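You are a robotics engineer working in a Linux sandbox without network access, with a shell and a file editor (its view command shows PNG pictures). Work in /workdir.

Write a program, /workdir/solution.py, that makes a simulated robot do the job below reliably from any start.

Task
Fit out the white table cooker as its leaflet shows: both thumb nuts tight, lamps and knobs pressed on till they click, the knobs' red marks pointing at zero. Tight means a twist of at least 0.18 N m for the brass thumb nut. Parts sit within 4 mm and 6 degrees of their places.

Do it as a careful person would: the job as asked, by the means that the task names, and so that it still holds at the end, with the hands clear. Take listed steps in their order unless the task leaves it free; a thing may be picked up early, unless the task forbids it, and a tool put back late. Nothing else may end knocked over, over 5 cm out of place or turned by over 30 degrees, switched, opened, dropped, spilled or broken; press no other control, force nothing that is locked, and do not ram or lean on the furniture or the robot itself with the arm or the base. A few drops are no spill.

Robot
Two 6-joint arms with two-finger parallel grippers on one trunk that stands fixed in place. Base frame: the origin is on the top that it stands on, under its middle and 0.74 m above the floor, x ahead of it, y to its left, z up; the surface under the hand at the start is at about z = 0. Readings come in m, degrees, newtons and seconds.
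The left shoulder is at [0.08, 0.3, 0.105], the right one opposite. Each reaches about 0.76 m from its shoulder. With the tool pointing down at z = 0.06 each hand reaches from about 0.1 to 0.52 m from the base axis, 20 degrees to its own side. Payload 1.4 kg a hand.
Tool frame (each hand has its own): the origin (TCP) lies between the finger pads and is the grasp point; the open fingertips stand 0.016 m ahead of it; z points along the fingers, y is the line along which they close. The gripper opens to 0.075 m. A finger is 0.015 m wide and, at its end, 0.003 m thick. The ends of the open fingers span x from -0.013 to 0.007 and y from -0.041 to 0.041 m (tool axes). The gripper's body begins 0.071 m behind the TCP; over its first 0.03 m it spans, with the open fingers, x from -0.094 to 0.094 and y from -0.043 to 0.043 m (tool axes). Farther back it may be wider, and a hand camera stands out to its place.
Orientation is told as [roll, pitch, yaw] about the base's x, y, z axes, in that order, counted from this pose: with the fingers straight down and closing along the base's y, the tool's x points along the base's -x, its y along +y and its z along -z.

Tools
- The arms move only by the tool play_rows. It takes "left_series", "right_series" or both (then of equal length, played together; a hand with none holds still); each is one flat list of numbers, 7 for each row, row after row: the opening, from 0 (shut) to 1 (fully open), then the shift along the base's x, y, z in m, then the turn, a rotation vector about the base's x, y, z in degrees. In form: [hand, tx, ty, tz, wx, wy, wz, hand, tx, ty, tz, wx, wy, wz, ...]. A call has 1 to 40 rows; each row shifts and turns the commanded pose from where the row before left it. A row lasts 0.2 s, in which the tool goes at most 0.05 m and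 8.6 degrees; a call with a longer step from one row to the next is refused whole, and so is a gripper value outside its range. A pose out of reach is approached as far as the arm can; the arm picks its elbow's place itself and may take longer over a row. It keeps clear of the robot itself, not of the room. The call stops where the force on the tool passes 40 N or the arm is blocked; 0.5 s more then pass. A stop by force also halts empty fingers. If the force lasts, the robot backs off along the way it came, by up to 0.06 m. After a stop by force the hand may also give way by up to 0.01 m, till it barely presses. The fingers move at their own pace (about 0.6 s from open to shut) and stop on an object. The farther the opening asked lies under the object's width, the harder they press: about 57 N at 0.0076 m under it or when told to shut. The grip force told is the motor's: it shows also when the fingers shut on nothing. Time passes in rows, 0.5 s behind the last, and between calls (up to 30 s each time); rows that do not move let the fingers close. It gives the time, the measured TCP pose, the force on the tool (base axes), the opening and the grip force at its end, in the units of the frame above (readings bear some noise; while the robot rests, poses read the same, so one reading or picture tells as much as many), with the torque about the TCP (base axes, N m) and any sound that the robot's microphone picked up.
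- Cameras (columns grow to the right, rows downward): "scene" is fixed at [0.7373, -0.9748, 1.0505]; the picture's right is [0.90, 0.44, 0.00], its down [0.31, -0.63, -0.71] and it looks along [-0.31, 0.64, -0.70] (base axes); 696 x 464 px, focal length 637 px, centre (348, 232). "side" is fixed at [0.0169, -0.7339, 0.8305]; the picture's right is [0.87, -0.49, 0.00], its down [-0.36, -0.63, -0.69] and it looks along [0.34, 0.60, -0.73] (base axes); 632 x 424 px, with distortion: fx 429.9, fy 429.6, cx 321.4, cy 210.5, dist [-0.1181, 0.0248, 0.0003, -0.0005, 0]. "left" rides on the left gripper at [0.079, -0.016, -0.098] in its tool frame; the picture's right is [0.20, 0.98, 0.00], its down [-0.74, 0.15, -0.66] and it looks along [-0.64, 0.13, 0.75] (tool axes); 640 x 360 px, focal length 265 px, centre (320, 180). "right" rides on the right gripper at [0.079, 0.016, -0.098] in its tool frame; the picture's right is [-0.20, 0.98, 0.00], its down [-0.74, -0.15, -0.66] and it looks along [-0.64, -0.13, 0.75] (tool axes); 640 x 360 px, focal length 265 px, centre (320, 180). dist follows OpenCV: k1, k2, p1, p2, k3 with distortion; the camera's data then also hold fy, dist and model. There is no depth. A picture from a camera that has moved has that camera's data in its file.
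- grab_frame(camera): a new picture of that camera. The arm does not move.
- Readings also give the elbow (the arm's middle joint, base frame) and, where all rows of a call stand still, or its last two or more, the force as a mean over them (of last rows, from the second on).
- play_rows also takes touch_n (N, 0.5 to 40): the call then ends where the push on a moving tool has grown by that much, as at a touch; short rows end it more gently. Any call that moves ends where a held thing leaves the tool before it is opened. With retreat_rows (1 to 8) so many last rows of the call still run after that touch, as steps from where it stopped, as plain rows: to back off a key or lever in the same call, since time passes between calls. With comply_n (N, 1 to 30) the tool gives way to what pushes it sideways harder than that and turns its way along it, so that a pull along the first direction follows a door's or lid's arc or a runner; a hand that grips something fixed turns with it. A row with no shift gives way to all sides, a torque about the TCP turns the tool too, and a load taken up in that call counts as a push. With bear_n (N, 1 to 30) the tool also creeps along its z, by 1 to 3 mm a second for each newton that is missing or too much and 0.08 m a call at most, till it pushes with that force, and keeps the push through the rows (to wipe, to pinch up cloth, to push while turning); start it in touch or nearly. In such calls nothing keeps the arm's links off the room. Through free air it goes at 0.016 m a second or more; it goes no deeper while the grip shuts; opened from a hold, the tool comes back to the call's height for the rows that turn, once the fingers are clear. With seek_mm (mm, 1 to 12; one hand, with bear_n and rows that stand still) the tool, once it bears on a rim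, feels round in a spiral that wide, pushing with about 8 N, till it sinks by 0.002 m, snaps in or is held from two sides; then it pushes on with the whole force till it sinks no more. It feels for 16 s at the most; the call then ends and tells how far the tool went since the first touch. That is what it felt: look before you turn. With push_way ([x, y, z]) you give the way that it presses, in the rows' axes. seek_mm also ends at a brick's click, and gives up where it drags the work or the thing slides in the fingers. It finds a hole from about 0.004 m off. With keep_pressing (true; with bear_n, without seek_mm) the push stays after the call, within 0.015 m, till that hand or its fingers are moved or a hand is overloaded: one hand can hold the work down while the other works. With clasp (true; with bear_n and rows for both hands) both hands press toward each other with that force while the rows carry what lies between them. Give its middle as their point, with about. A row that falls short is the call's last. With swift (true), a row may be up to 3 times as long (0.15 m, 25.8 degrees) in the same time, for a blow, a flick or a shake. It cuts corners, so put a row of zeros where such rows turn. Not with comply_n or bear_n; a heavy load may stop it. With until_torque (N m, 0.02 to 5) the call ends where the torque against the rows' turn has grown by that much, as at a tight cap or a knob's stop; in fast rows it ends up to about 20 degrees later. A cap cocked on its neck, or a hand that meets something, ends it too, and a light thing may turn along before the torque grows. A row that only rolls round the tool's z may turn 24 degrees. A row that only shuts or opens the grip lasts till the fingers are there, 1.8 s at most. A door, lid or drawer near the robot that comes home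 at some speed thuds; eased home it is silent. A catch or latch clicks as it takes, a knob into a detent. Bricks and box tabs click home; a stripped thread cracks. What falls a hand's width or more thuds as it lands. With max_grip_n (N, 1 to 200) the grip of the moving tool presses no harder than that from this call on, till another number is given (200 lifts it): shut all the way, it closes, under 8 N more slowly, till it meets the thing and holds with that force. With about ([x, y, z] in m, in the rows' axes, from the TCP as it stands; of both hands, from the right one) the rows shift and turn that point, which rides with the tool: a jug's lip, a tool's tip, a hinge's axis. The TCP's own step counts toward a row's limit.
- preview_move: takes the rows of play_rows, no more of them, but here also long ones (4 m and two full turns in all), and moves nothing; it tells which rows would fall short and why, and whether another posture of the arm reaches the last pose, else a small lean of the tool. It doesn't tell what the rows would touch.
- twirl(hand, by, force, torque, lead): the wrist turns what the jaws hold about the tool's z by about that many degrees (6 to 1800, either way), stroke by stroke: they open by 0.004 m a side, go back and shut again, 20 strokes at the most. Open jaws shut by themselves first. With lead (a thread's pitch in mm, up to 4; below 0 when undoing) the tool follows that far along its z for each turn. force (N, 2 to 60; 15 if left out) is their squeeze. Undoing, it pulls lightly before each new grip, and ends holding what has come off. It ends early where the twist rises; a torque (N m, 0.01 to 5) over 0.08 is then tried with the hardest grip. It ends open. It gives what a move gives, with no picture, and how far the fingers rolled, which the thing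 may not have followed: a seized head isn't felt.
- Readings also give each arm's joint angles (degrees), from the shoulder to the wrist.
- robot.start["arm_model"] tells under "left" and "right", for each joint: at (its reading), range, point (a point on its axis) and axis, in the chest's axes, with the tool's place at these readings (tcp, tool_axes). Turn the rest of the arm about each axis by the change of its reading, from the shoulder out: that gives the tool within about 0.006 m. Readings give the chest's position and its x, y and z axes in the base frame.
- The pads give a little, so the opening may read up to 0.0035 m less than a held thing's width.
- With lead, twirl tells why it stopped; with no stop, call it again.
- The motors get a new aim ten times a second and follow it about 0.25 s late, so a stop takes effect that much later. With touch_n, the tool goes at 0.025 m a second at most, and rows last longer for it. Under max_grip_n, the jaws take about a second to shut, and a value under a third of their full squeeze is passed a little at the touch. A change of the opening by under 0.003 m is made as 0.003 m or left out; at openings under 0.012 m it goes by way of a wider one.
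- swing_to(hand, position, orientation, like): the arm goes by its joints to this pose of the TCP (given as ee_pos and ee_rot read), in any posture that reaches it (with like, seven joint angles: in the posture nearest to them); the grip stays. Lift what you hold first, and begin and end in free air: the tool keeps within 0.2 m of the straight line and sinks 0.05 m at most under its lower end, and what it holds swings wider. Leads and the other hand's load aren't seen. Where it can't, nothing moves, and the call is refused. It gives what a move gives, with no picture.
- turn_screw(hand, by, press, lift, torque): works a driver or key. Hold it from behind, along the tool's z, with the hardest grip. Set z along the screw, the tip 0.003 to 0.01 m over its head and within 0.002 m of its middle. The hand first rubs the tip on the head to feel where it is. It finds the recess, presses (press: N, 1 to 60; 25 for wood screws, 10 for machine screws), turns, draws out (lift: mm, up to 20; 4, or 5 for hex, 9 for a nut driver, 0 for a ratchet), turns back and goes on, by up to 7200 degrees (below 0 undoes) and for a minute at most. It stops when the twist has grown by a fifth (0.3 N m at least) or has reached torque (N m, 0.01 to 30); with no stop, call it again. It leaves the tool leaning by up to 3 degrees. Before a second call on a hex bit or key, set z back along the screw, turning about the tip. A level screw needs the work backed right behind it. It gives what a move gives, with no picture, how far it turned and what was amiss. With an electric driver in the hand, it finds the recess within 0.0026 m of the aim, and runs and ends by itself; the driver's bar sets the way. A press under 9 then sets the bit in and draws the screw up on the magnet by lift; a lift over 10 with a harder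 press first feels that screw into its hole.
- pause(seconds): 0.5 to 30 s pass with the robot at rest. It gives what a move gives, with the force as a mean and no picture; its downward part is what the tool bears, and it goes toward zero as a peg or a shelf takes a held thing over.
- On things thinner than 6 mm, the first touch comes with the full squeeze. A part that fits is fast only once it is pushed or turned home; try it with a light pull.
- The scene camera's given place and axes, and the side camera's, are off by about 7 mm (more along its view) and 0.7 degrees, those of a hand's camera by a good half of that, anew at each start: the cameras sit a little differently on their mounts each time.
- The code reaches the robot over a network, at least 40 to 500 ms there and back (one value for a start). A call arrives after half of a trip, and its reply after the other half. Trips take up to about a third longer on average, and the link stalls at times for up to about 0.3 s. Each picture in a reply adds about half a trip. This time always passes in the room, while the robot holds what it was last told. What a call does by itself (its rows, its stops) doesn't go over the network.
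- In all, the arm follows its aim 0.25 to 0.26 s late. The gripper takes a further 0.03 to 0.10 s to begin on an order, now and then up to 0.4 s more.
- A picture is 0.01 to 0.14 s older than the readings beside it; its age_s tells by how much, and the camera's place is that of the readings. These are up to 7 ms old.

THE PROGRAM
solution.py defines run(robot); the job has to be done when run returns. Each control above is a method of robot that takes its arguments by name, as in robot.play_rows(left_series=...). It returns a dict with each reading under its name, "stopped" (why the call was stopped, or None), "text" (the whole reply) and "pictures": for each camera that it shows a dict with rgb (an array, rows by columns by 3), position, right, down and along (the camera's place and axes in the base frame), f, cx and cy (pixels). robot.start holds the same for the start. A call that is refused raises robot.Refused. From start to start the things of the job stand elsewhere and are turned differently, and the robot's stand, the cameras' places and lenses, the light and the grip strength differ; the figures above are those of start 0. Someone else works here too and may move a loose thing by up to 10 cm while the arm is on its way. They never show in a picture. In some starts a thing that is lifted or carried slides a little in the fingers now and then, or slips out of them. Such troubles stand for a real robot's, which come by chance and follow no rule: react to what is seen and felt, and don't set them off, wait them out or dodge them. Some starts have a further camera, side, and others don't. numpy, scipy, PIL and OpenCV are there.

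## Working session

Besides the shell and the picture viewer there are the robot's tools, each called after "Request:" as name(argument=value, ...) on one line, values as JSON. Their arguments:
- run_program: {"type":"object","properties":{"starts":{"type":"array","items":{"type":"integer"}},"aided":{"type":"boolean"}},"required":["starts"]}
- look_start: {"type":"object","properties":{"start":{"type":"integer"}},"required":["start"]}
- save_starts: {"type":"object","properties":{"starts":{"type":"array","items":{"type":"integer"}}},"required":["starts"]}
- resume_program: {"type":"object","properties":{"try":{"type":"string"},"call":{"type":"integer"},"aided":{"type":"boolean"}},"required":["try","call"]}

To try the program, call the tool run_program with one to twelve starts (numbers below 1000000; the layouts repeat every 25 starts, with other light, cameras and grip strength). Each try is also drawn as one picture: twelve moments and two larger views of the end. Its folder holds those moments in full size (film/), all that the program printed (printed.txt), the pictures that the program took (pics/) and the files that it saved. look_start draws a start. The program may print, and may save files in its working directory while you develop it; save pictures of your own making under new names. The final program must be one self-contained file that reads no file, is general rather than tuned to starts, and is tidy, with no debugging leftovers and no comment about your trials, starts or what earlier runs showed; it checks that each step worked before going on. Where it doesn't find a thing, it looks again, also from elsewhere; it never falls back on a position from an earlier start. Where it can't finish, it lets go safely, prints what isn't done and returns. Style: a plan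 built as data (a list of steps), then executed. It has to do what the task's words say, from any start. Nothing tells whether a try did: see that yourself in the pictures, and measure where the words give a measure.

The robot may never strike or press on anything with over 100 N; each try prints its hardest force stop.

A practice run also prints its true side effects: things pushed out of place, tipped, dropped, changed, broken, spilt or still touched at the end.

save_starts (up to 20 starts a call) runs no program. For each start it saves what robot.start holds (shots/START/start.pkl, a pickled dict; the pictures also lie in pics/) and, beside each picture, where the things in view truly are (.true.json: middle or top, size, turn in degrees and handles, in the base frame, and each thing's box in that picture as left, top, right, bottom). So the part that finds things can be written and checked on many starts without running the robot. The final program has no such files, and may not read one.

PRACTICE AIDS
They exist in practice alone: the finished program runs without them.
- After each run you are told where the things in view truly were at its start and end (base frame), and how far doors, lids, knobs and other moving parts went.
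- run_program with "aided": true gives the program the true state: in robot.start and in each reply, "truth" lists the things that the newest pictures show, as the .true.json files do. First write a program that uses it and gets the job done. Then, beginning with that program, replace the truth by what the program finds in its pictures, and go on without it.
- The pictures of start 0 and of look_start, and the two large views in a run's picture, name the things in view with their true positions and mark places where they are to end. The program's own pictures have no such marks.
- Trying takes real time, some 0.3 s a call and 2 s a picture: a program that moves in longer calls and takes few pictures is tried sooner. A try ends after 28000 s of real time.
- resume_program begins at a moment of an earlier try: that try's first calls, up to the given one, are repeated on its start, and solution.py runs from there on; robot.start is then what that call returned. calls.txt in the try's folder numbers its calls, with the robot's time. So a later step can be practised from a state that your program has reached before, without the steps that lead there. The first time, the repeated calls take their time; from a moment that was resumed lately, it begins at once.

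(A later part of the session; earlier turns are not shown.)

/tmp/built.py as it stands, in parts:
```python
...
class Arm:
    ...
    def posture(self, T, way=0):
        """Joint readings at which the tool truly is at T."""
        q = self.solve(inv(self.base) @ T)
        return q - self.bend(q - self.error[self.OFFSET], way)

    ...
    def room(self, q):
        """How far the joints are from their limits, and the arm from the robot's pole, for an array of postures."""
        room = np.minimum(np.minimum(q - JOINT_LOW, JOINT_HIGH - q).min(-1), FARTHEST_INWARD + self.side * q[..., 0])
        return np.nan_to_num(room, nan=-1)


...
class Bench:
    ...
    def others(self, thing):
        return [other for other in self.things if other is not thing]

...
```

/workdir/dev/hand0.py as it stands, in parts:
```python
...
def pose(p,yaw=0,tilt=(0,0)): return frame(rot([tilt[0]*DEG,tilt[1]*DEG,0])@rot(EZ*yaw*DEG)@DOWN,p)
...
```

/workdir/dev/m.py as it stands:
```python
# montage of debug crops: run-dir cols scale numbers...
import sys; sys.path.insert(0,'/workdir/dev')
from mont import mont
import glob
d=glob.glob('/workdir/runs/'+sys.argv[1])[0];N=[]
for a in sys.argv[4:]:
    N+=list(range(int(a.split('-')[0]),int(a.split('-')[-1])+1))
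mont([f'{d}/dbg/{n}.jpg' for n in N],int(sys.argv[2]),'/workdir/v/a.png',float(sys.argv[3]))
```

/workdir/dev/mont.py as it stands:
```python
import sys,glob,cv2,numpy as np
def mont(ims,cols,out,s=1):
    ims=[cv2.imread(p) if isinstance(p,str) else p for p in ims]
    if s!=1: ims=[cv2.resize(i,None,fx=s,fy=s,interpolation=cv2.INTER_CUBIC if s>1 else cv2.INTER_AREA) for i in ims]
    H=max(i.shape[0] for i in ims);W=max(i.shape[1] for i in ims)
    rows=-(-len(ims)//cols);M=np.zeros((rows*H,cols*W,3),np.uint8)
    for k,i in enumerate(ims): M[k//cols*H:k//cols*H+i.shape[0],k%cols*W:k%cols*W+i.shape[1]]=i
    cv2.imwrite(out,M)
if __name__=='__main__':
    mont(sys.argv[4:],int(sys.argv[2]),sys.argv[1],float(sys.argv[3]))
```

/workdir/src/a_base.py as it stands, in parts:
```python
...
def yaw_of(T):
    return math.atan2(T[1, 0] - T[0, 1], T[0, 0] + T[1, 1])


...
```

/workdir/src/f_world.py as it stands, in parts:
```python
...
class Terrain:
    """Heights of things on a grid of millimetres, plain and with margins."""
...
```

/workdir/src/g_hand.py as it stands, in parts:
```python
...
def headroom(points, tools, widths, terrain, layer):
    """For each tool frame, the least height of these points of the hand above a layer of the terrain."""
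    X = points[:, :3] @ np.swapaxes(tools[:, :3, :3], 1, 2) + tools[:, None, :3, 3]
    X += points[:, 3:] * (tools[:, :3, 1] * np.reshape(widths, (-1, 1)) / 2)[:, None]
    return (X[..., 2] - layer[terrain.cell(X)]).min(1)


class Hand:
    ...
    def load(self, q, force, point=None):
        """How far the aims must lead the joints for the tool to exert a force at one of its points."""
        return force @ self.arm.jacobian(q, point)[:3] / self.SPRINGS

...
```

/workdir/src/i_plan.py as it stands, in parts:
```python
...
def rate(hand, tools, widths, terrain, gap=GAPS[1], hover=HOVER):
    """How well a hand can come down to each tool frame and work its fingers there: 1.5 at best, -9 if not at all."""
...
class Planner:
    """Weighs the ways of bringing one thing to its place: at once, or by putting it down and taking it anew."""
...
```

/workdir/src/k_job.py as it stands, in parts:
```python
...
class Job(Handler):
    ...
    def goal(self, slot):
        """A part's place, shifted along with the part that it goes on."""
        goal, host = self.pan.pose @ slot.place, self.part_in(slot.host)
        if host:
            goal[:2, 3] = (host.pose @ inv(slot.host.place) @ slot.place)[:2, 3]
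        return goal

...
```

```bash
cd /workdir; cat src/d_models.py; cat src/j_job.py
```

```text
# ------------------------------------------------------------------------------------------------
# The things, in millimetres
# ------------------------------------------------------------------------------------------------

# Cross-sections of a finger from the tip back: z, camera side, far side, thickness at each of the two.
FINGER = np.array([[14.2, 6.2, -5.3, 2.7, 2], [-8.5, 5.8, -23.6, 6.7, 4], [-25, 7, -34.2, 11.2, 6],
                   [-42.5, 6.4, -49.2, 20.4, 8], [-56, 9, -62, 23, 10], [-68, 15, -94, 24, 12]])


def gripper_solids(width):
    """The fingers and what the hand's own camera sees of the body, in the tool frame."""
    half = width / 2 / MM
    solids = [box((-60, 22), (-48, 48), (-92, -66), "finger", step=FAR)]
    for s in (1, -1):
        rings = [np.array([(back, s * half, z), (front, s * half, z), (front, s * (half + thick), z),
                           (back, s * (half + thin), z)]) * MM for z, front, back, thick, thin in FINGER]
        solids += [Solid(a, b, "finger") for a, b in zip(rings, rings[1:])]
        solids.append(box((-60, 17), sorted((s * (half - 40), s * (half + 31))), (-76, -62), "finger", step=FAR))
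    return solids


REGULATOR_AT, CAPACITOR_AT, TERMINAL_AT, ELEMENT_AT, STUD_AT = (106, 98), (66, 0), (-112, 0), (-14, 98), (106, 166)
LAMP_AT = 28
PEGS_AT = [(ELEMENT_AT[0] + 52 * math.cos(a * DEG), s * ELEMENT_AT[1] + 52 * math.sin(a * DEG))
           for s in (1, -1) for a in (120, 240, 0)]


def pan_solids():
    solids = [box((-142, 142), (-202, 202), (5, 8), "floor", step=FAR)]
    pockets = [(CAPACITOR_AT, 8.5, 14, 8.4), (TERMINAL_AT, 12, 22, 10.3)]
    for s in (1, -1):
        solids += [box(sorted((s * 143, s * 140)), (-203, 203), (5, 29), "wall", top="rim", step=5 * MM),
                   box((-143, 143), sorted((s * 203, s * 200)), (5, 29), "wall", top="rim", step=5 * MM),
                   drum(8, (8, 36.2), "steel", (STUD_AT[0], s * STUD_AT[1]), sides=6, top="shine"),
                   drum(2.5, (36.2, 53), "shine", (STUD_AT[0], s * STUD_AT[1]), sides=10)]
        solids += [drum(3, (8, 42), "steel", (-110.4, s * ELEMENT_AT[1] + y), sides=10, top="shine")
                   for y in (-23.5, 23.5)]
        for angle in (45, 135, 225, 315):
            place = shift(ELEMENT_AT[0] * MM, s * ELEMENT_AT[1] * MM) @ turn(EZ, angle * DEG)
            stem, flare = box((84, 85.5), (-6, 6), (8, 34), "steel"), box((87.7, 89), (-6, 6), (0, 39), "steel")
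            solids += [stem.at(place), Solid(stem.high, flare.high, "shine").at(place)]
        pockets.append(((REGULATOR_AT[0], s * REGULATOR_AT[1]), 18, 22, 10.4))
    for ((x, y), wide, long, mouth), s in itertools.product(pockets, (1, -1)):
        solids.append(box((x - wide - 2.6, x + wide + 2.6), sorted((y + s * long, y + s * (long + 2.6))), (8, 14),
                          "black", step=2.1 * MM))
        solids += [box(sorted((x + r * wide, x + r * (wide + 2.6))), sorted((y + s * mouth, y + s * (long + 2.6))),
                       (8, 14), "black", step=2.1 * MM) for r in (1, -1)]
    return solids + [drum(3.5, (8, 18.5), "steel", at, sides=10, top="shine") for at in PEGS_AT]


def board_solids(long, wide):
    return [box((-long, long), (-wide, wide), (0, 7.6), "edge", top="board", step=6 * MM)]


def rack_solids():
    """The board with the holder for the lamps and the pegs for the springs."""
    solids = board_solids(174.5, 99.5) + [box((71.4, 165.8), (55.1, 84.8), (7, 28), "edge", top="board", step=3 * MM)]
    for x in (94, 146):
        solids.append(drum(5.6, (11, 28.1), "bore", (x, 70), sides=10, hollow=True))
        solids += [drum(3.2, (7, 16), "edge", (x, y), top="board", sides=10) for y in (-70, -24, 22)]
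    return solids


def rest_solids():
    return board_solids(28, 197) + [box((-22, 22), (y - 9, y + 9), (7, 24), "edge") for y in (-130, 130)]


def bench_solids():
    """The bench top, with its origin on the front edge."""
    return [box((-1000, 0), (-1000, 1000), (-40, 0), "table", step=10 * MM)]


def stand_solids():
    """The robot's own pole, and the plates and feet of its arms."""
    solids = [drum(57, (0, 45), "liner", step=FAR), drum(40, (45, 400), "liner", step=FAR)]
    for y in (-300, 300):
        solids += [box((22, 98), (y - 100, y + 100), (0, 6), "panel", step=FAR),
                   drum(48, (6, 160), "finger", (60, y), step=FAR)]
    return solids


def regulator_solids():
    solids = [box((-16.8, 16.8), (-20.8, 20.8), (0, 17.2), "case"),
              box((-16.8, 16.8), (-20.8, 20.8), (17.2, 23), "mirror", top="plate"),
              box((7.4, 16.4), (-19.8, 19.8), (22, 23.1), "blue"), box((15, 16.9), (-16, 16), (5, 13.6), "blue"),
              drum(3, (23, 46.5), "mirror", sides=10, top="shine")]
    return solids + [box((-13.8, -12.8), (y - 3, y + 3), (23, 26), "brass") for y in (-13.8, 13.8)]


def terminal_solids():
    solids = [box((-10.8, 10.8), (-20.8, 20.8), (0, 18.6), "white")]
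    for y in (-13, 0, 13):
        solids += [drum(3.3, (18, 18.9), "brass", (0, y), sides=10),
                   drum(2.8, (-10.9, 10.9), "black", (-7.8, y), sides=10).at(turn(EY, 90 * DEG))]
    return solids


def element_solids():
    solids = hoop(68.6, 80.7, (8.7, 27.2), "liner", top="ring", step=4 * MM)
    solids += hoop(80.7, 82.6, (0, 19), "mirror", step=4 * MM)
    return solids + [drum(80, (0, 8.7), "coil", step=FAR), box((-105.2, -84.4), (-17.8, 17.8), (6, 24.4), "ceramic"),
                     box((-102.2, -87.4), (-14.8, 14.8), (24, 24.9), "lid"),
                     box((-69, 25), (-1.6, 1.6), (17, 20), "rim", step=4 * MM)]


def panel_solids():
    solids = [box((-28, 28), (-185, 185), (0, 3), "panel", step=4 * MM)]
    for s, paint in ((-1, "orange"), (1, "red")):
        solids += [drum(11.3, (2, 3.1), paint, (0, s * LAMP_AT)), drum(5.5, (2, 3.2), "bore", (0, s * LAMP_AT)),
                   drum(4.9, (2, 3.1), "bore", (0, s * REGULATOR_AT[1]), sides=12),
                   drum(3.5, (2, 3.1), "bore", (0, s * STUD_AT[1]), sides=10)]
    return solids


def nut_solids():
    return [drum(13.1, (5, 14), "brass", sides=20), drum(6.2, (0, 5), "brass"),
            drum(2.6, (-0.1, 14.1), "bore", sides=10)]


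def lamp_solids(paint, side):
    return [drum(3.3, (0, 4), "black", taper=-1.4, sides=12), drum(4.7, (4, 17), "black", sides=12),
            drum(7.6, (17, 19), "mirror"), drum(6.9, (19, 26.8), side, top=paint),
            drum(6.9, (26.8, 27.8), paint, taper=0.8)]


def knob_solids():
    return [drum(16.9, (0, 16.2), "white", taper=0.4, sides=24), box((-16, -1.7), (-1.45, 1.45), (17.3, 17.5), "red"),
            box((-17.1, -14), (-1.45, 1.45), (4, 15.8), "red"), drum(3.2, (-0.1, 1), "bore", sides=10)]


class Kind:
    """A sort of thing: its shape, the turns that leave it the same, how it may lie and how it may be held.

    ups are its own directions that may point up at rest; rests those with which it may be put down.
    A pinch is a point (mm), the direction along which the fingers close on it, the width there, and how far past
    the point their tips may reach.
    alike are the moves that keep its outline; the paints in marks, seen against those in plain, tell them apart.
    """

    def __init__(self, name, solids, same=1, either_end=False, is_round=False, ups=(EZ,), pinches=(), mass=0.0,
                 alike=(), marks=(), plain=(), rests=None):
        self.name, self.shape, self.is_round, self.mass = name, Shape(solids), is_round, mass
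        self.ups = [unit(up) for up in ups]
        self.rests = [unit(up) for up in rests or ups]
        self.stands = any(up[2] > 0.99 for up in self.rests)
        self.spins, self.squeeze = same > 2, 200 if mass else 30
        turns = [turn(EZ, 2 * math.pi * k / same) for k in range(same)]
        flip = frame(None, self.shape.middle) @ turn(EX, math.pi) @ frame(None, -self.shape.middle)
        self.same = np.array(turns + [flip @ T for T in turns] * either_end)
        self.skin = self.shape.skin(300 if self.shape.reach > 0.05 else 100)
        self.feet = self.shape.points[::len(self.shape.points) // 120 + 1]
        self.alike, self.height = np.array(alike), self.shape.corners[:, 2].max()
        if marks:
            dense = self.shape.skin(600)
            marked = np.isin(dense[2], [PAINT[name] for name in marks])
            self.marks, self.plain = [column[marked] for column in dense], np.array([PAINT[name] for name in plain])
        if not pinches:
            return
        grasps = []
        angles = np.arange(-15, 16, 7.5) if mass else np.arange(-180, 180, 7.5)
        for (point, closing, width, depths), sense, angle in itertools.product(pinches, (1, -1), angles * DEG):
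            across = sense * unit(closing)
            along = rot(across * angle) @ (EX if closing[2] else -EZ)
            grasps += [(frame(np.c_[np.cross(across, along), across, along],
                              np.array(point) * MM + along * (depth * MM - FINGERTIP)), width * MM, depth * MM)
                       for depth in depths]
        self.grasps, self.widths, self.depths = map(np.array, zip(*grasps))

    def resting(self, up, yaw=0.0, spin=0.0):
        """Its frames, for arrays of angles, with the middle above the origin and the lowest corner at height 0."""
        tipped = swing(up, EZ)
        T = np.zeros(np.shape(yaw) + (4, 4))
        T[..., :3, :3] = about_axis(2, yaw) @ tipped @ about_axis(2, spin + 0 * yaw)
        T[..., :2, 3] = -(T[..., :3, :3] @ self.shape.middle)[..., :2]
        T[..., 2, 3], T[..., 3, 3] = -(self.shape.corners @ tipped[2]).min(), 1
        return T


def all_round(radius, height, width, depths, count):
    """Pinches at equal angles about a thing's axis."""
    return [((radius * math.cos(a), radius * math.sin(a), height), (math.cos(a), math.sin(a), 0), width, depths)
            for a in np.arange(count) * (2 if radius else 1) * math.pi / count]


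def turns_about(axis, count, height=0.0):
    """Turns at equal angles about an axis through a point of a thing's own z axis."""
    return [shift(z=height * MM) @ turn(axis, 2 * math.pi * k / count) @ shift(z=-height * MM) for k in range(count)]


FINGERTIP = 15 * MM
PAN, BOARD, RACK = Kind("pan", pan_solids()), Kind("board", board_solids(173, 105)), Kind("rack", rack_solids())
REST, STAND, BENCH = Kind("rest", rest_solids()), Kind("stand", stand_solids()), Kind("bench", bench_solids())
SPRING = Kind("support spring", [drum(7.2, (0, 19.8), "spring")], 24, True, True, (EZ, EX),
              [((0, 0, 10), EY, 15, (3, 7)), ((0, 0, 14), EY, 15, (3, 7)), ((0, 0, 10), EZ, 20, (2,))])
CAPACITOR = Kind("capacitor", [box((-7.4, 7.4), (-12.9, 12.9), (0, 22), "yellow")], 2, True, False, (EZ, EX, EY),
                 [((0, 0, z), way, width, (3, 7)) for z in (11, 15) for way, width in ((EX, 15), (EY, 26))]
                 + [((0, 0, 11), EZ, 22, (2,))])
TERMINAL = Kind("terminal block", terminal_solids(), 2, ups=(EZ, EX, EY, -EZ),
                pinches=[((0, 0, z), way, width, (3, 7)) for z in (10, 14) for way, width in ((EX, 22), (EY, 42))]
                + [((0, 0, 9.5), EZ, 19, (2,))],
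                alike=turns_about(EY, 4, 9.3), marks=("brass", "black"), plain=("white",))
REGULATOR = Kind("energy regulator", regulator_solids(), ups=(EZ, EX, -EX, EY, -EY),
                 pinches=[((0, 0, z), way, width, (3, 7)) for z in (12, 16) for way, width in ((EX, 34), (EY, 42))],
                 alike=turns_about(EZ, 2), marks=("blue",), plain=("case", "plate", "mirror"))
ELEMENT = Kind("element", element_solids(), is_round=True, mass=0.3,
               pinches=[pinch for pinch in all_round(75.5, 19, 14, (3.5,), 24) if pinch[0][0] > -60],
               alike=turns_about(EZ, 120), marks=("lid",), plain=("table", "board", "ring", "coil", "panel"))
PANEL = Kind("control panel", panel_solids(), mass=0.17,
             pinches=[((0, y, 1.5), EX, 56, (6, 9)) for y in (-50, -25, 0, 25, 50)],
             alike=[shift(y=y * MM) @ T for y in range(-150, 151, 3) for T in turns_about(EZ, 2)],
             marks=("orange", "red"), plain=("panel",))
NUT = Kind("thumb nut", nut_solids(), 24, False, True, (EZ, -EZ, EX, (5, 0, 7)),
           [((0, 0, 9.5), EY, 26, (3, 6)), ((0, 0, 7), EY, 26, (2,)), ((0, 0, 7), EZ, 14, (2,))],
           rests=(EZ, -EZ, EX))
LAMPS = {paint: Kind(paint + " lamp", lamp_solids(paint, side), 24, False, True, (EZ, -EZ, (5, 0, 1)),
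                     [((0, 0, 23), EY, 15, (3, 5)), ((0, 0, 21.5), EY, 15, (3,))], rests=(-EZ, (5, 0, 1)))
         for paint, side in (("orange", "amber"), ("red", "ruby"))}
KNOB = Kind("knob", knob_solids(), 1, False, True, (EZ, -EZ, EX),
            all_round(0, 9.5, 34, (3, 7), 12) + [((0, 0, 8.1), EZ, 17, (2,))],
            alike=[A @ B for A in turns_about(EX, 2, 8.1) for B in turns_about(EZ, 90)],
            marks=("red", "bore"), plain=("white",))


# ------------------------------------------------------------------------------------------------
# Keeping track of the things
# ------------------------------------------------------------------------------------------------

class Bench:
    """The hands, what they know of the things on the bench, and their ways of looking."""

    def __init__(self, robot):
        self.hands = [Hand(robot, name) for name in HANDS[::-1]]
        self.things, self.pan = [], None

    def others(self, thing):
        return [other for other in self.things if other is not thing]

    def loose(self):
        return [thing for thing in self.things if thing.kind in PARTS and not thing.slot]

    def missing(self):
        kinds = list(PARTS)
        for thing in self.things + [hand.held for hand in self.hands if hand.held]:
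            if thing.kind in kinds:
                kinds.remove(thing.kind)
        return kinds

    def make_way(self, hand):
        """Parks the other hand, and gives the terrain."""
        terrain = Terrain(self.things)
        for other in self.hands:
            if other is not hand:
                other.park(terrain)
        return terrain

    def survey(self):
        """Finds the pan, calibrates both arms on it, and finds the bench, the boards and the parts."""
        self.things, self.pan = [], None
        unknown = Terrain([Thing(BENCH, shift(0.65, z=0.06)), Thing(STAND, np.eye(4))])
        for hand in self.hands:
            hand.park(unknown)
        views = {hand: self.calibrate(hand, unknown) for hand in self.hands}
        everything = sum(views.values(), [])
        pan = self.pan.pose
        self.things += [Thing(BENCH, find_front_edge(everything, pan)), Thing(STAND, self.hands[0].arm.base)]
        for hand, kind in zip(self.hands, (RACK, BOARD)):
            pose = find_board(kind, views[hand][-7:], self.things, apply(pan, [-0.03, 0.335 * hand.side, 0]))
            if pose is not None:
                self.things.append(Thing(kind, pose))
        self.things += search(PARTS, everything, self.things, pan[:2, 3] - (0.03, 0), (0.23, 0.56))
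        self.things += [Thing(REST, shift(*thing.pose[:2, 3]) @ turn(EZ, yaw_of(thing.pose)))
                        for thing in self.things if thing.kind is PANEL]
        if TRACE: self.views = everything; trace("missing", [k.name for k in self.missing()])

    def calibrate(self, hand, terrain):
        calibration, views = Calibration(hand.arm), []
        for x, y in ((0.33, 0.03), (0.33, 0.12), (0.25, 0.0), (0.42, 0.05), (0.33, -0.08)):
            centre = np.array([x, y * hand.side, 0])
            area = grid(centre, (0.14, 0.16), 0.04, 0.07).reshape(-1, 3)
            hand.travel(hand.viewpoints(area, 1, terrain, nearest=0.17, margin=0.05)[0], terrain, margin=0.04)
            views.append(hand.view())
            seen = calibration.find_pan(views[-1], centre)
            if seen is not None:
                break
        else:
            raise Trouble("the cooker's pan is not to be found")
        if self.pan is None:
            self.pan = Thing(PAN, shift(*seen[:2, 3]) @ turn(EZ, yaw_of(seen)))
            self.things.append(self.pan)
        pan = self.pan.pose
        calibration.add(views[-1], pan, seen)
        bare = Terrain([Thing(BENCH, shift(0.65)), Thing(STAND, np.eye(4)), self.pan])
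        bare.cruise = terrain.cruise
        areas = ((-0.04, 0.05), (0.2, 0.14), 7, 1.2), ((0, 0.36), (0.19, 0.15), 7, 0.0)
        for (x, y), half, count, variety in areas:
            area = grid(pan[:2, 3] + (x, y * hand.side), half, 0.03, 0.02).reshape(-1, 3)
            for k, tool in enumerate(hand.viewpoints(area, count, bare, views, 0.15, 0.03, variety)):
                hand.opening = (0.25, 0.6, 1.0)[k % 3] if y < 0.2 else 0.0
                hand.travel(tool, terrain, margin=0.025)
                views.append(hand.view())
                calibration.add(views[-1], pan)
        calibration.finish(views, pan)
        hand.park(terrain)
        return views

    def look(self, points, count, nearest=0.11, margin=12 * MM, taken=()):
        """Pictures of some points from several sides, taken by the nearer hand."""
        hand = self.hands[int(points[:, 1].mean() > self.pan.pose[1, 3])]
        terrain, views = self.make_way(hand), []
        for tool in hand.viewpoints(points, count, terrain, taken, nearest, margin):
            hand.travel(tool, terrain, margin=margin, last=0.25)
            views.append(hand.view())
        return views

    def inspect(self, thing):
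        """Looks closely at how a loose thing lies; forgets it if it is not there."""
        kind, others = thing.kind, self.others(thing)
        points = apply(thing.pose, kind.feet[::12])
        points[:, 2] = points[:, 2].max() + MM
        scenes = {view: Scene(view, others) for view in self.look(points, 3, max(0.11, kind.shape.reach))}
        found = identify([kind], thing.middle, scenes, others, Terrain(others), np.random.default_rng(0), thing.pose)
        if TRACE: trace("inspect", kind.name, found and (round(found.support, 2), mmdeg(gap(found.pose, thing.pose)), found.pose[2, :3]), [show(v, [found or thing]) for v in scenes])
        if not found:
            self.lost(thing)
        thing.pose, thing.sure = found.pose, True

    def lost(self, thing):
        """Forgets a thing and looks for it round where it was."""
        self.things = self.others(thing)
        self.rescan(thing.middle[:2], (0.13, 0.13))
        raise Trouble(f"the {thing.kind.name} was not where it had been")

    def rescan(self, centre, half, count=6):
        """Looks over an area anew: checks the loose things known there and searches it for the missing ones."""
        terrain = Terrain(self.things)
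        points = grid(centre, half, 0.025).reshape(-1, 3)
        points[:, 2] = terrain.near[terrain.cell(points)] + 8 * MM
        points = points[(points[:, 2] > 0) & (points[:, 2] < 0.08) & (points[:, 0] > 0.1)]
        if not len(points):
            return
        views = self.look(points, count, 0.14, 25 * MM)
        scenes = [Scene(view, [thing for thing in self.things if thing not in self.loose()]) for view in views]
        for thing in self.loose():
            gain, area = evidence(thing.kind, thing.pose[None], scenes)
            if area[0] > thing.kind.shape.reach ** 2 and gain[0] < 0.3 * area[0]:
                self.things.remove(thing)
        self.things += search(self.missing(), views, self.things, centre, half)
        if TRACE: trace("rescan", centre, "missing", [k.name for k in self.missing()], [show(v, self.loose(), False) for v in views])

    def find(self, kind):
        """The loose things of a kind, after searching the whole bench if none is known."""
        for x, y in itertools.product((0.07, -0.13), (-0.36, 0.36, -0.12, 0.12)):
            if any(thing.kind is kind for thing in self.loose()):
                break
            self.rescan(self.pan.pose[:2, 3] + (x, y), (0.13, 0.17))
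        things = [thing for thing in self.loose() if thing.kind is kind]
        if not things:
            raise Trouble(f"no {kind.name} is to be found")
        return things

    def sight_pan(self, view, held=()):
        """The move from where the cooker is believed to stand to where this view shows it."""
        pan = self.pan.pose
        firmness = firm_in(view.frame, pan, 1.2 * MM, 0.3 * DEG)
        around = among(self.others(self.pan) + list(held))
        fit = Fit(PAN.shape, pan, [view], firmness, (5, 3, 2, 2), around)
        if fit.support < 0.45 and fit.count > 60:
            firmness = firm_at(PAN, pan, [15 * MM, 15 * MM, MM], [0.3 * DEG, 0.3 * DEG, 3 * DEG])
            starts = [shift(*spot) @ pan for spot in grid((0, 0), (8 * MM, 8 * MM), 7.9 * MM).reshape(-1, 3)]
            wider = max((Fit(PAN.shape, start, [view], firmness, (12, 8, 5, 3, 2), around, pan) for start in starts),
                        key=lambda fit: fit.support)
            if TRACE: trace("PAN WIDER sup %.2f -> %.2f" % (fit.support, wider.support), mmdeg(gap(wider.pose, pan)), show(view, [Thing(PAN, wider.pose)]))
            fit = wider if wider.support > max(fit.support + 0.15, 0.5) else fit
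        if TRACE: trace("pan sup %.2f n %.0f" % (fit.support, fit.count), mmdeg(gap(fit.pose @ inv(pan) @ view.tool, view.tool)))
        return fit.pose @ inv(pan)
```

```bash
cd /workdir; ls runs/025_start121 runs/025_start121/film | head -60; python3 dev/m.py 025_start121 3 1 133-135
```

```text
runs/025_start121:
calls.txt
ck_00.pkl
ck_01.pkl
ck_02.pkl
ck_03.pkl
ck_04.pkl
ck_05.pkl
ck_06.pkl
ck_07.pkl
ck_08.pkl
ck_09.pkl
ck_10.pkl
ck_11.pkl
ck_12.pkl
ck_13.pkl
ck_end.pkl
dbg
film
film.png
log.pkl
pics
printed.txt
solution.py
survey.pkl
trace.txt

runs/025_start121/film:
00_0s.png
01_49s.png
02_92s.png
03_118s.png
04_197s.png
05_287s.png
06_406s.png
07_571s.png
08_792s.png
09_929s.png
10_1089s.png
11_1252s.png
```

View /workdir/v/a.png

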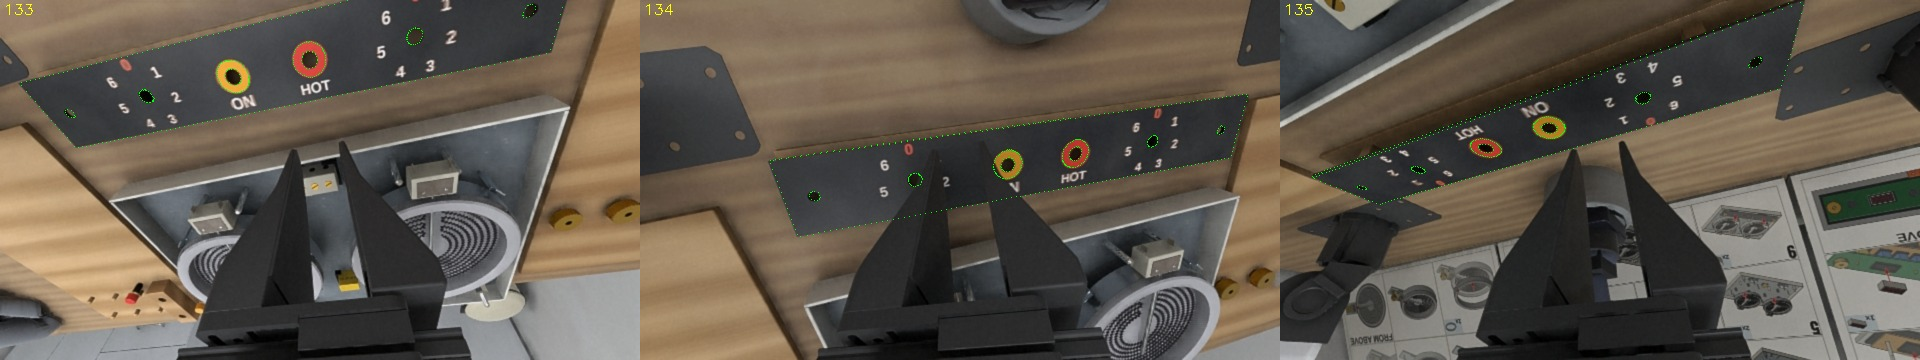

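View /workdir/runs/025_start121/film/11_1252s.png

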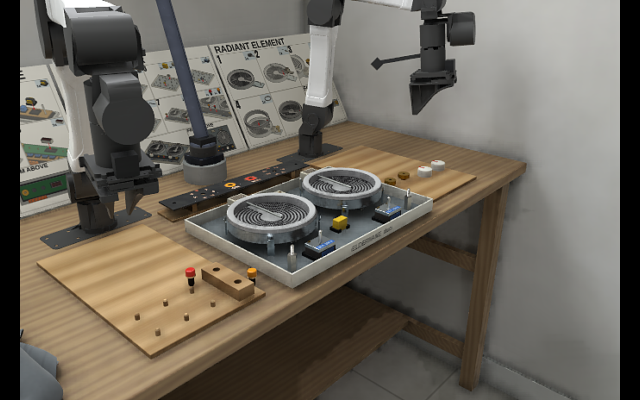

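```bash
cd /workdir; export OMP_NUM_THREADS=1; cat > dev/r8.py <<'E'
from lib import *
import sys
job,_=pickle.load(open('runs/%s/ck_13.pkl'%sys.argv[1],'rb'));slot=PANEL_SLOT;th=[t for t in job.things if t.kind is PANEL][0]
ter=Terrain(job.others(th));pl=Planner(job.hands,slot,job.goal(slot),ter)
np.set_printoptions(linewidth=200,suppress=True)
print('pan',job.pan.pose[:3,3],yaw_of(job.pan.pose)/DEG,'panel',th.pose[:3,3],yaw_of(th.pose)/DEG)
for h in job.hands:
    print(h.name,'goal');print(pl.at_goal[h].reshape(-1,20).round(2))
    tools=th.pose@PANEL.grasps
    print('rest');print(rate(h,tools,PANEL.widths,ter).reshape(-1,20).round(2))
    print('room');print((h.arm.room(h.arm.posture(tools))/DEG).reshape(-1,20).round(0))
    print('roomg');print((h.arm.room(h.arm.posture(pl.goals[0]@PANEL.grasps))/DEG).reshape(-1,20).round(0))
    print('body');print((headroom(BODY_POINTS,tools,PANEL.widths+2*GAPS[1],ter,ter.wide)/MM).reshape(-1,20).round(0))
    print('tips');print((headroom(TIP_POINTS,tools,PANEL.widths+2*GAPS[1],ter,ter.near)/MM).reshape(-1,20).round(0))
E
python3 dev/r8.py 025_start121
```

```text
pan [0.36  0.017 0.   ] -4.07199416088382 panel [0.14  0.03  0.024] -6.410717488352625
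right goal
[[-9.12 -9.   -9.12 -9.   -9.12 -9.   -9.12 -9.    0.5  -0.86  0.79 -9.    0.98 -9.   -9.12 -0.55 -9.12 -9.   -9.12 -9.  ]
 [-9.12 -9.   -9.12 -9.   -9.12 -9.   -9.12 -9.   -9.12 -9.    0.79 -9.    0.73 -9.   -9.12 -9.   -9.12 -9.   -9.12 -9.  ]
 [-9.12 -9.   -9.12 -9.   -9.12 -9.   -9.12 -9.   -9.12 -9.    0.79 -9.   -9.12 -9.   -9.12 -9.   -9.12 -9.   -9.12 -9.  ]
 [-9.12 -9.   -9.12 -9.   -9.12 -9.   -9.12 -9.   -9.12 -9.   -9.12 -9.   -9.12 -9.   -9.12 -9.   -9.12 -9.   -9.12 -9.  ]
 [-9.12 -9.   -9.12 -9.   -9.12 -9.   -9.12 -9.   -9.12 -9.   -9.12 -9.   -9.12 -9.   -9.12 -9.   -9.12 -9.   -9.12 -9.  ]]
rest
[[-9. -9. -9. -9. -9. -9. -9. -9. -9. -9. -9. -9. -9. -9. -9. -9. -9. -9. -9. -9.]
 [-9. -9. -9. -9. -9. -9. -9. -9. -9. -9. -9. -9. -9. -9. -9. -9. -9. -9. -9. -9.]
 [-9. -9. -9. -9. -9. -9. -9. -9. -9. -9. -9. -9. -9. -9. -9. -9. -9. -9. -9. -9.]
 [-9. -9. -9. -9. -9. -9. -9. -9. -9. -9. -9. -9. -9. -9. -9. -9. -9. -9. -9. -9.]
 [-9. -9. -9. -9. -9. -9. -9. -9. -9. -9. -9. -9. -9. -9. -9. -9. -9. -9. -9. -9.]]
room
[[-58. -58. -57. -57. -56. -56. -55. -55. -53. -53.  -1.  -1.  -2.  -2.  -2.  -2.  -3.  -3.  -3.  -3.]
 [-59. -59. -58. -58. -57. -57. -56. -56. -55. -55.  -2.  -2.  -3.  -3.  -3.  -3.  -3.  -3.  -4.  -4.]
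 [-60. -60. -59. -59. -58. -58. -57. -57. -56. -56.  -3.  -3.  -3.  -3.  -3.  -3.  -4.  -4.  -4.  -4.]
 [-60. -60. -59. -59. -58. -58. -58. -58. -57. -57.  -3.  -3.  -3.  -3.  -4.  -4.  -4.  -4.  -4.  -4.]
 [-60. -60. -60. -60. -59. -59. -58. -58. -58. -58.  -3.  -3.  -4.  -4.  -4.  -4.  -4.  -4.  -5.  -4.]]
roomg
[[-10.  -9.  -6.  -6.  -4.  -4.  -1.  -1.   1.   1.  27.  28.  20.  21.  11.  12.   0.   1. -57. -57.]
 [-12. -12.  -9.  -9.  -6.  -6.  -4.  -4.  -2.  -2.  25.  26.  16.  17.   3.   5. -57. -57. -57. -57.]
 [-15. -14. -12. -12.  -9.  -9.  -7.  -7.  -5.  -5.  22.  23.   7.   8. -57. -57. -57. -57. -57. -57.]
 [-57. -57. -14. -14. -12. -12. -10. -10.  -8.  -8.  12.  13. -57. -57. -57. -57. -57. -57. -57. -57.]
 [-57. -57. -57. -57. -14. -14. -12. -12. -11. -11.  -7.  -6. -57. -57. -57. -57. -57. -57. -57. -57.]]
body
[[48. 46. 51. 48. 52. 49. 47. 44. 42. 39. 49. 46. 51. 48. 52. 49. 47. 44. 42. 39.]
 [41. 38. 44. 41. 52. 49. 47. 44. 42. 39. 49. 46. 51. 48. 52. 49. 47. 44. 42. 39.]
 [49. 46. 51. 48. 46. 43. 38. 35. 42. 39. 49. 46. 51. 48. 46. 43. 38. 35. 42. 39.]
 [49. 46. 51. 48. 52. 49. 47. 44. 42. 39. 34. 38. 44. 41. 52. 49. 47. 44. 42. 39.]
 [49. 46. 51. 48. 52. 49. 47. 44. 42. 39. 49. 46. 51. 48. 52. 49. 47. 44. 42. 39.]]
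tips
[[ 8.  5. 16.  6.  9.  6. 10.  9. 11.  7. 10.  6.  9.  6. 17.  6.  9.  6.  8.  5.]
 [16.  5.  9.  6.  9.  6.  9.  6.  8.  5.  8.  5. 10.  6.  9.  6. 12.  6. 16.  7.]
 [ 9.  7.  9.  6. 17.  6.  9.  6.  9.  5.  9.  5.  9.  6.  9.  6.  9.  6. 12.  7.]
 [16.  6. 16.  6.  9.  6. 16.  6.  9.  6. 16.  6.  9.  6. 17.  6. 16. 12.  9.  6.]
 [ 9.  6.  9.  6. 12.  6. 16.  6. 10.  6. 16.  7. 16.  6.  9.  6.  9.  6. 16.  5.]]
left goal
[[-9.12 -9.   -9.12 -9.   -9.12 -9.   -9.12 -9.   -9.12 -9.   -9.12 -9.   -9.12 -9.   -9.12 -9.   -9.12 -9.   -9.12 -9.  ]
 [-9.12 -9.   -9.12 -9.   -9.12 -9.   -9.12 -9.   -9.12 -9.   -9.12 -9.   -9.12 -9.   -9.12 -9.   -9.12 -9.   -9.12 -9.  ]
 [-9.12 -9.   -9.12 -9.   -9.12 -9.   -9.12 -9.   -9.12 -9.   -9.12 -9.   -9.12 -9.   -9.12 -9.   -9.12 -9.    0.66 -0.87]
 [-9.12 -9.   -9.12 -9.   -9.12 -9.   -9.12 -9.   -9.12 -9.   -9.12 -9.   -9.12 -9.   -9.12 -9.    0.62 -0.71  0.66 -9.  ]
 [-9.12 -9.   -9.12 -9.   -9.12 -9.   -9.12 -9.   -9.12 -9.   -9.12 -9.   -9.12 -9.   -9.12 -9.    0.7  -0.79  0.6  -9.  ]]
rest
[[-9.   -9.   -9.   -9.   -9.   -9.   -9.   -9.   -9.   -9.   -9.   -9.   -9.   -9.   -9.   -9.   -9.   -9.   -9.   -9.  ]
 [ 0.94  0.94 -9.   -9.   -9.   -9.   -9.   -9.   -9.   -9.   -9.   -9.   -9.   -9.   -9.   -9.   -9.   -9.   -9.   -9.  ]
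 [ 1.02  1.02  0.98  0.98  0.93  0.93 -9.   -9.   -9.   -9.   -9.   -9.   -9.   -9.   -9.   -9.   -9.   -9.   -9.   -9.  ]
 [ 1.11  1.11  1.06  1.06  1.    1.    0.93  0.93 -9.   -9.   -9.   -9.   -9.   -9.   -9.   -9.   -9.   -9.   -9.   -9.  ]
 [ 1.22  1.21  1.15  1.15  1.08  1.08  1.    1.    0.9   0.9  -9.   -9.   -9.   -9.   -9.   -9.   -9.   -9.   -9.   -9.  ]]
room
[[  0.   0.  -1.  -1.  -1.  -1.  -2.  -2.  -3.  -3. -47. -47. -45. -45. -43. -43. -42. -42. -41. -41.]
 [  2.   1.   0.   0.  -0.  -0.  -1.  -1.  -2.  -2. -45. -45. -44. -44. -42. -42. -40. -40. -39. -39.]
 [  3.   3.   2.   2.   1.   1.  -0.  -0.  -1.  -1. -44. -44. -42. -42. -40. -40. -38. -38. -37. -37.]
 [  4.   4.   3.   3.   2.   2.   1.   1.  -0.  -0. -43. -43. -41. -41. -38. -38. -36. -36. -34. -34.]
 [  6.   6.   4.   4.   3.   3.   2.   2.   1.   1. -41. -41. -39. -38. -36. -36. -33. -33. -31. -31.]]
roomg
[[-57. -57. -57. -57. -57. -57. -57. -57. -57. -57. -57. -57. -57. -57. -57. -57.  -6.  -6.  -4.  -4.]
 [-57. -57. -57. -57. -57. -57. -57. -57. -57. -57. -57. -57. -57. -57. -57. -57.  -3.  -3.  -2.  -2.]
 [-57. -57. -57. -57. -57. -57. -57. -57. -57. -57. -57. -57. -57. -57.  -3.  -3.  -1.  -1.   1.   1.]
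 [  7.   8. -57. -57. -57. -57. -57. -57. -57. -57. -57. -57.  -9.  -8.  -0.  -0.   2.   2.   4.   4.]
 [ 11.  12.   0.   1. -57. -57. -57. -57. -57. -57. -19. -16.  -2.  -1.   2.   2.   5.   5.   7.   7.]]
body
[[48. 46. 51. 48. 52. 49. 47. 44. 42. 39. 49. 46. 51. 48. 52. 49. 47. 44. 42. 39.]
 [41. 38. 44. 41. 52. 49. 47. 44. 42. 39. 49. 46. 51. 48. 52. 49. 47. 44. 42. 39.]
 [49. 46. 51. 48. 46. 43. 38. 35. 42. 39. 49. 46. 51. 48. 46. 43. 38. 35. 42. 39.]
 [49. 46. 51. 48. 52. 49. 47. 44. 42. 39. 34. 38. 44. 41. 52. 49. 47. 44. 42. 39.]
 [49. 46. 51. 48. 52. 49. 47. 44. 42. 39. 49. 46. 51. 48. 52. 49. 47. 44. 42. 39.]]
tips
[[ 8.  5. 16.  6.  9.  6. 10.  9. 11.  7. 10.  6.  9.  6. 17.  6.  9.  6.  8.  5.]
 [16.  5.  9.  6.  9.  6.  9.  6.  8.  5.  8.  5. 10.  6.  9.  6. 12.  6. 16.  7.]
 [ 9.  7.  9.  6. 17.  6.  9.  6.  9.  5.  9.  5.  9.  6.  9.  6.  9.  6. 12.  7.]
 [16.  6. 16.  6.  9.  6. 16.  6.  9.  6. 16.  6.  9.  6. 17.  6. 16. 12.  9.  6.]
 [ 9.  6.  9.  6. 12.  6. 16.  6. 10.  6. 16.  7. 16.  6.  9.  6.  9.  6. 16.  5.]]
```

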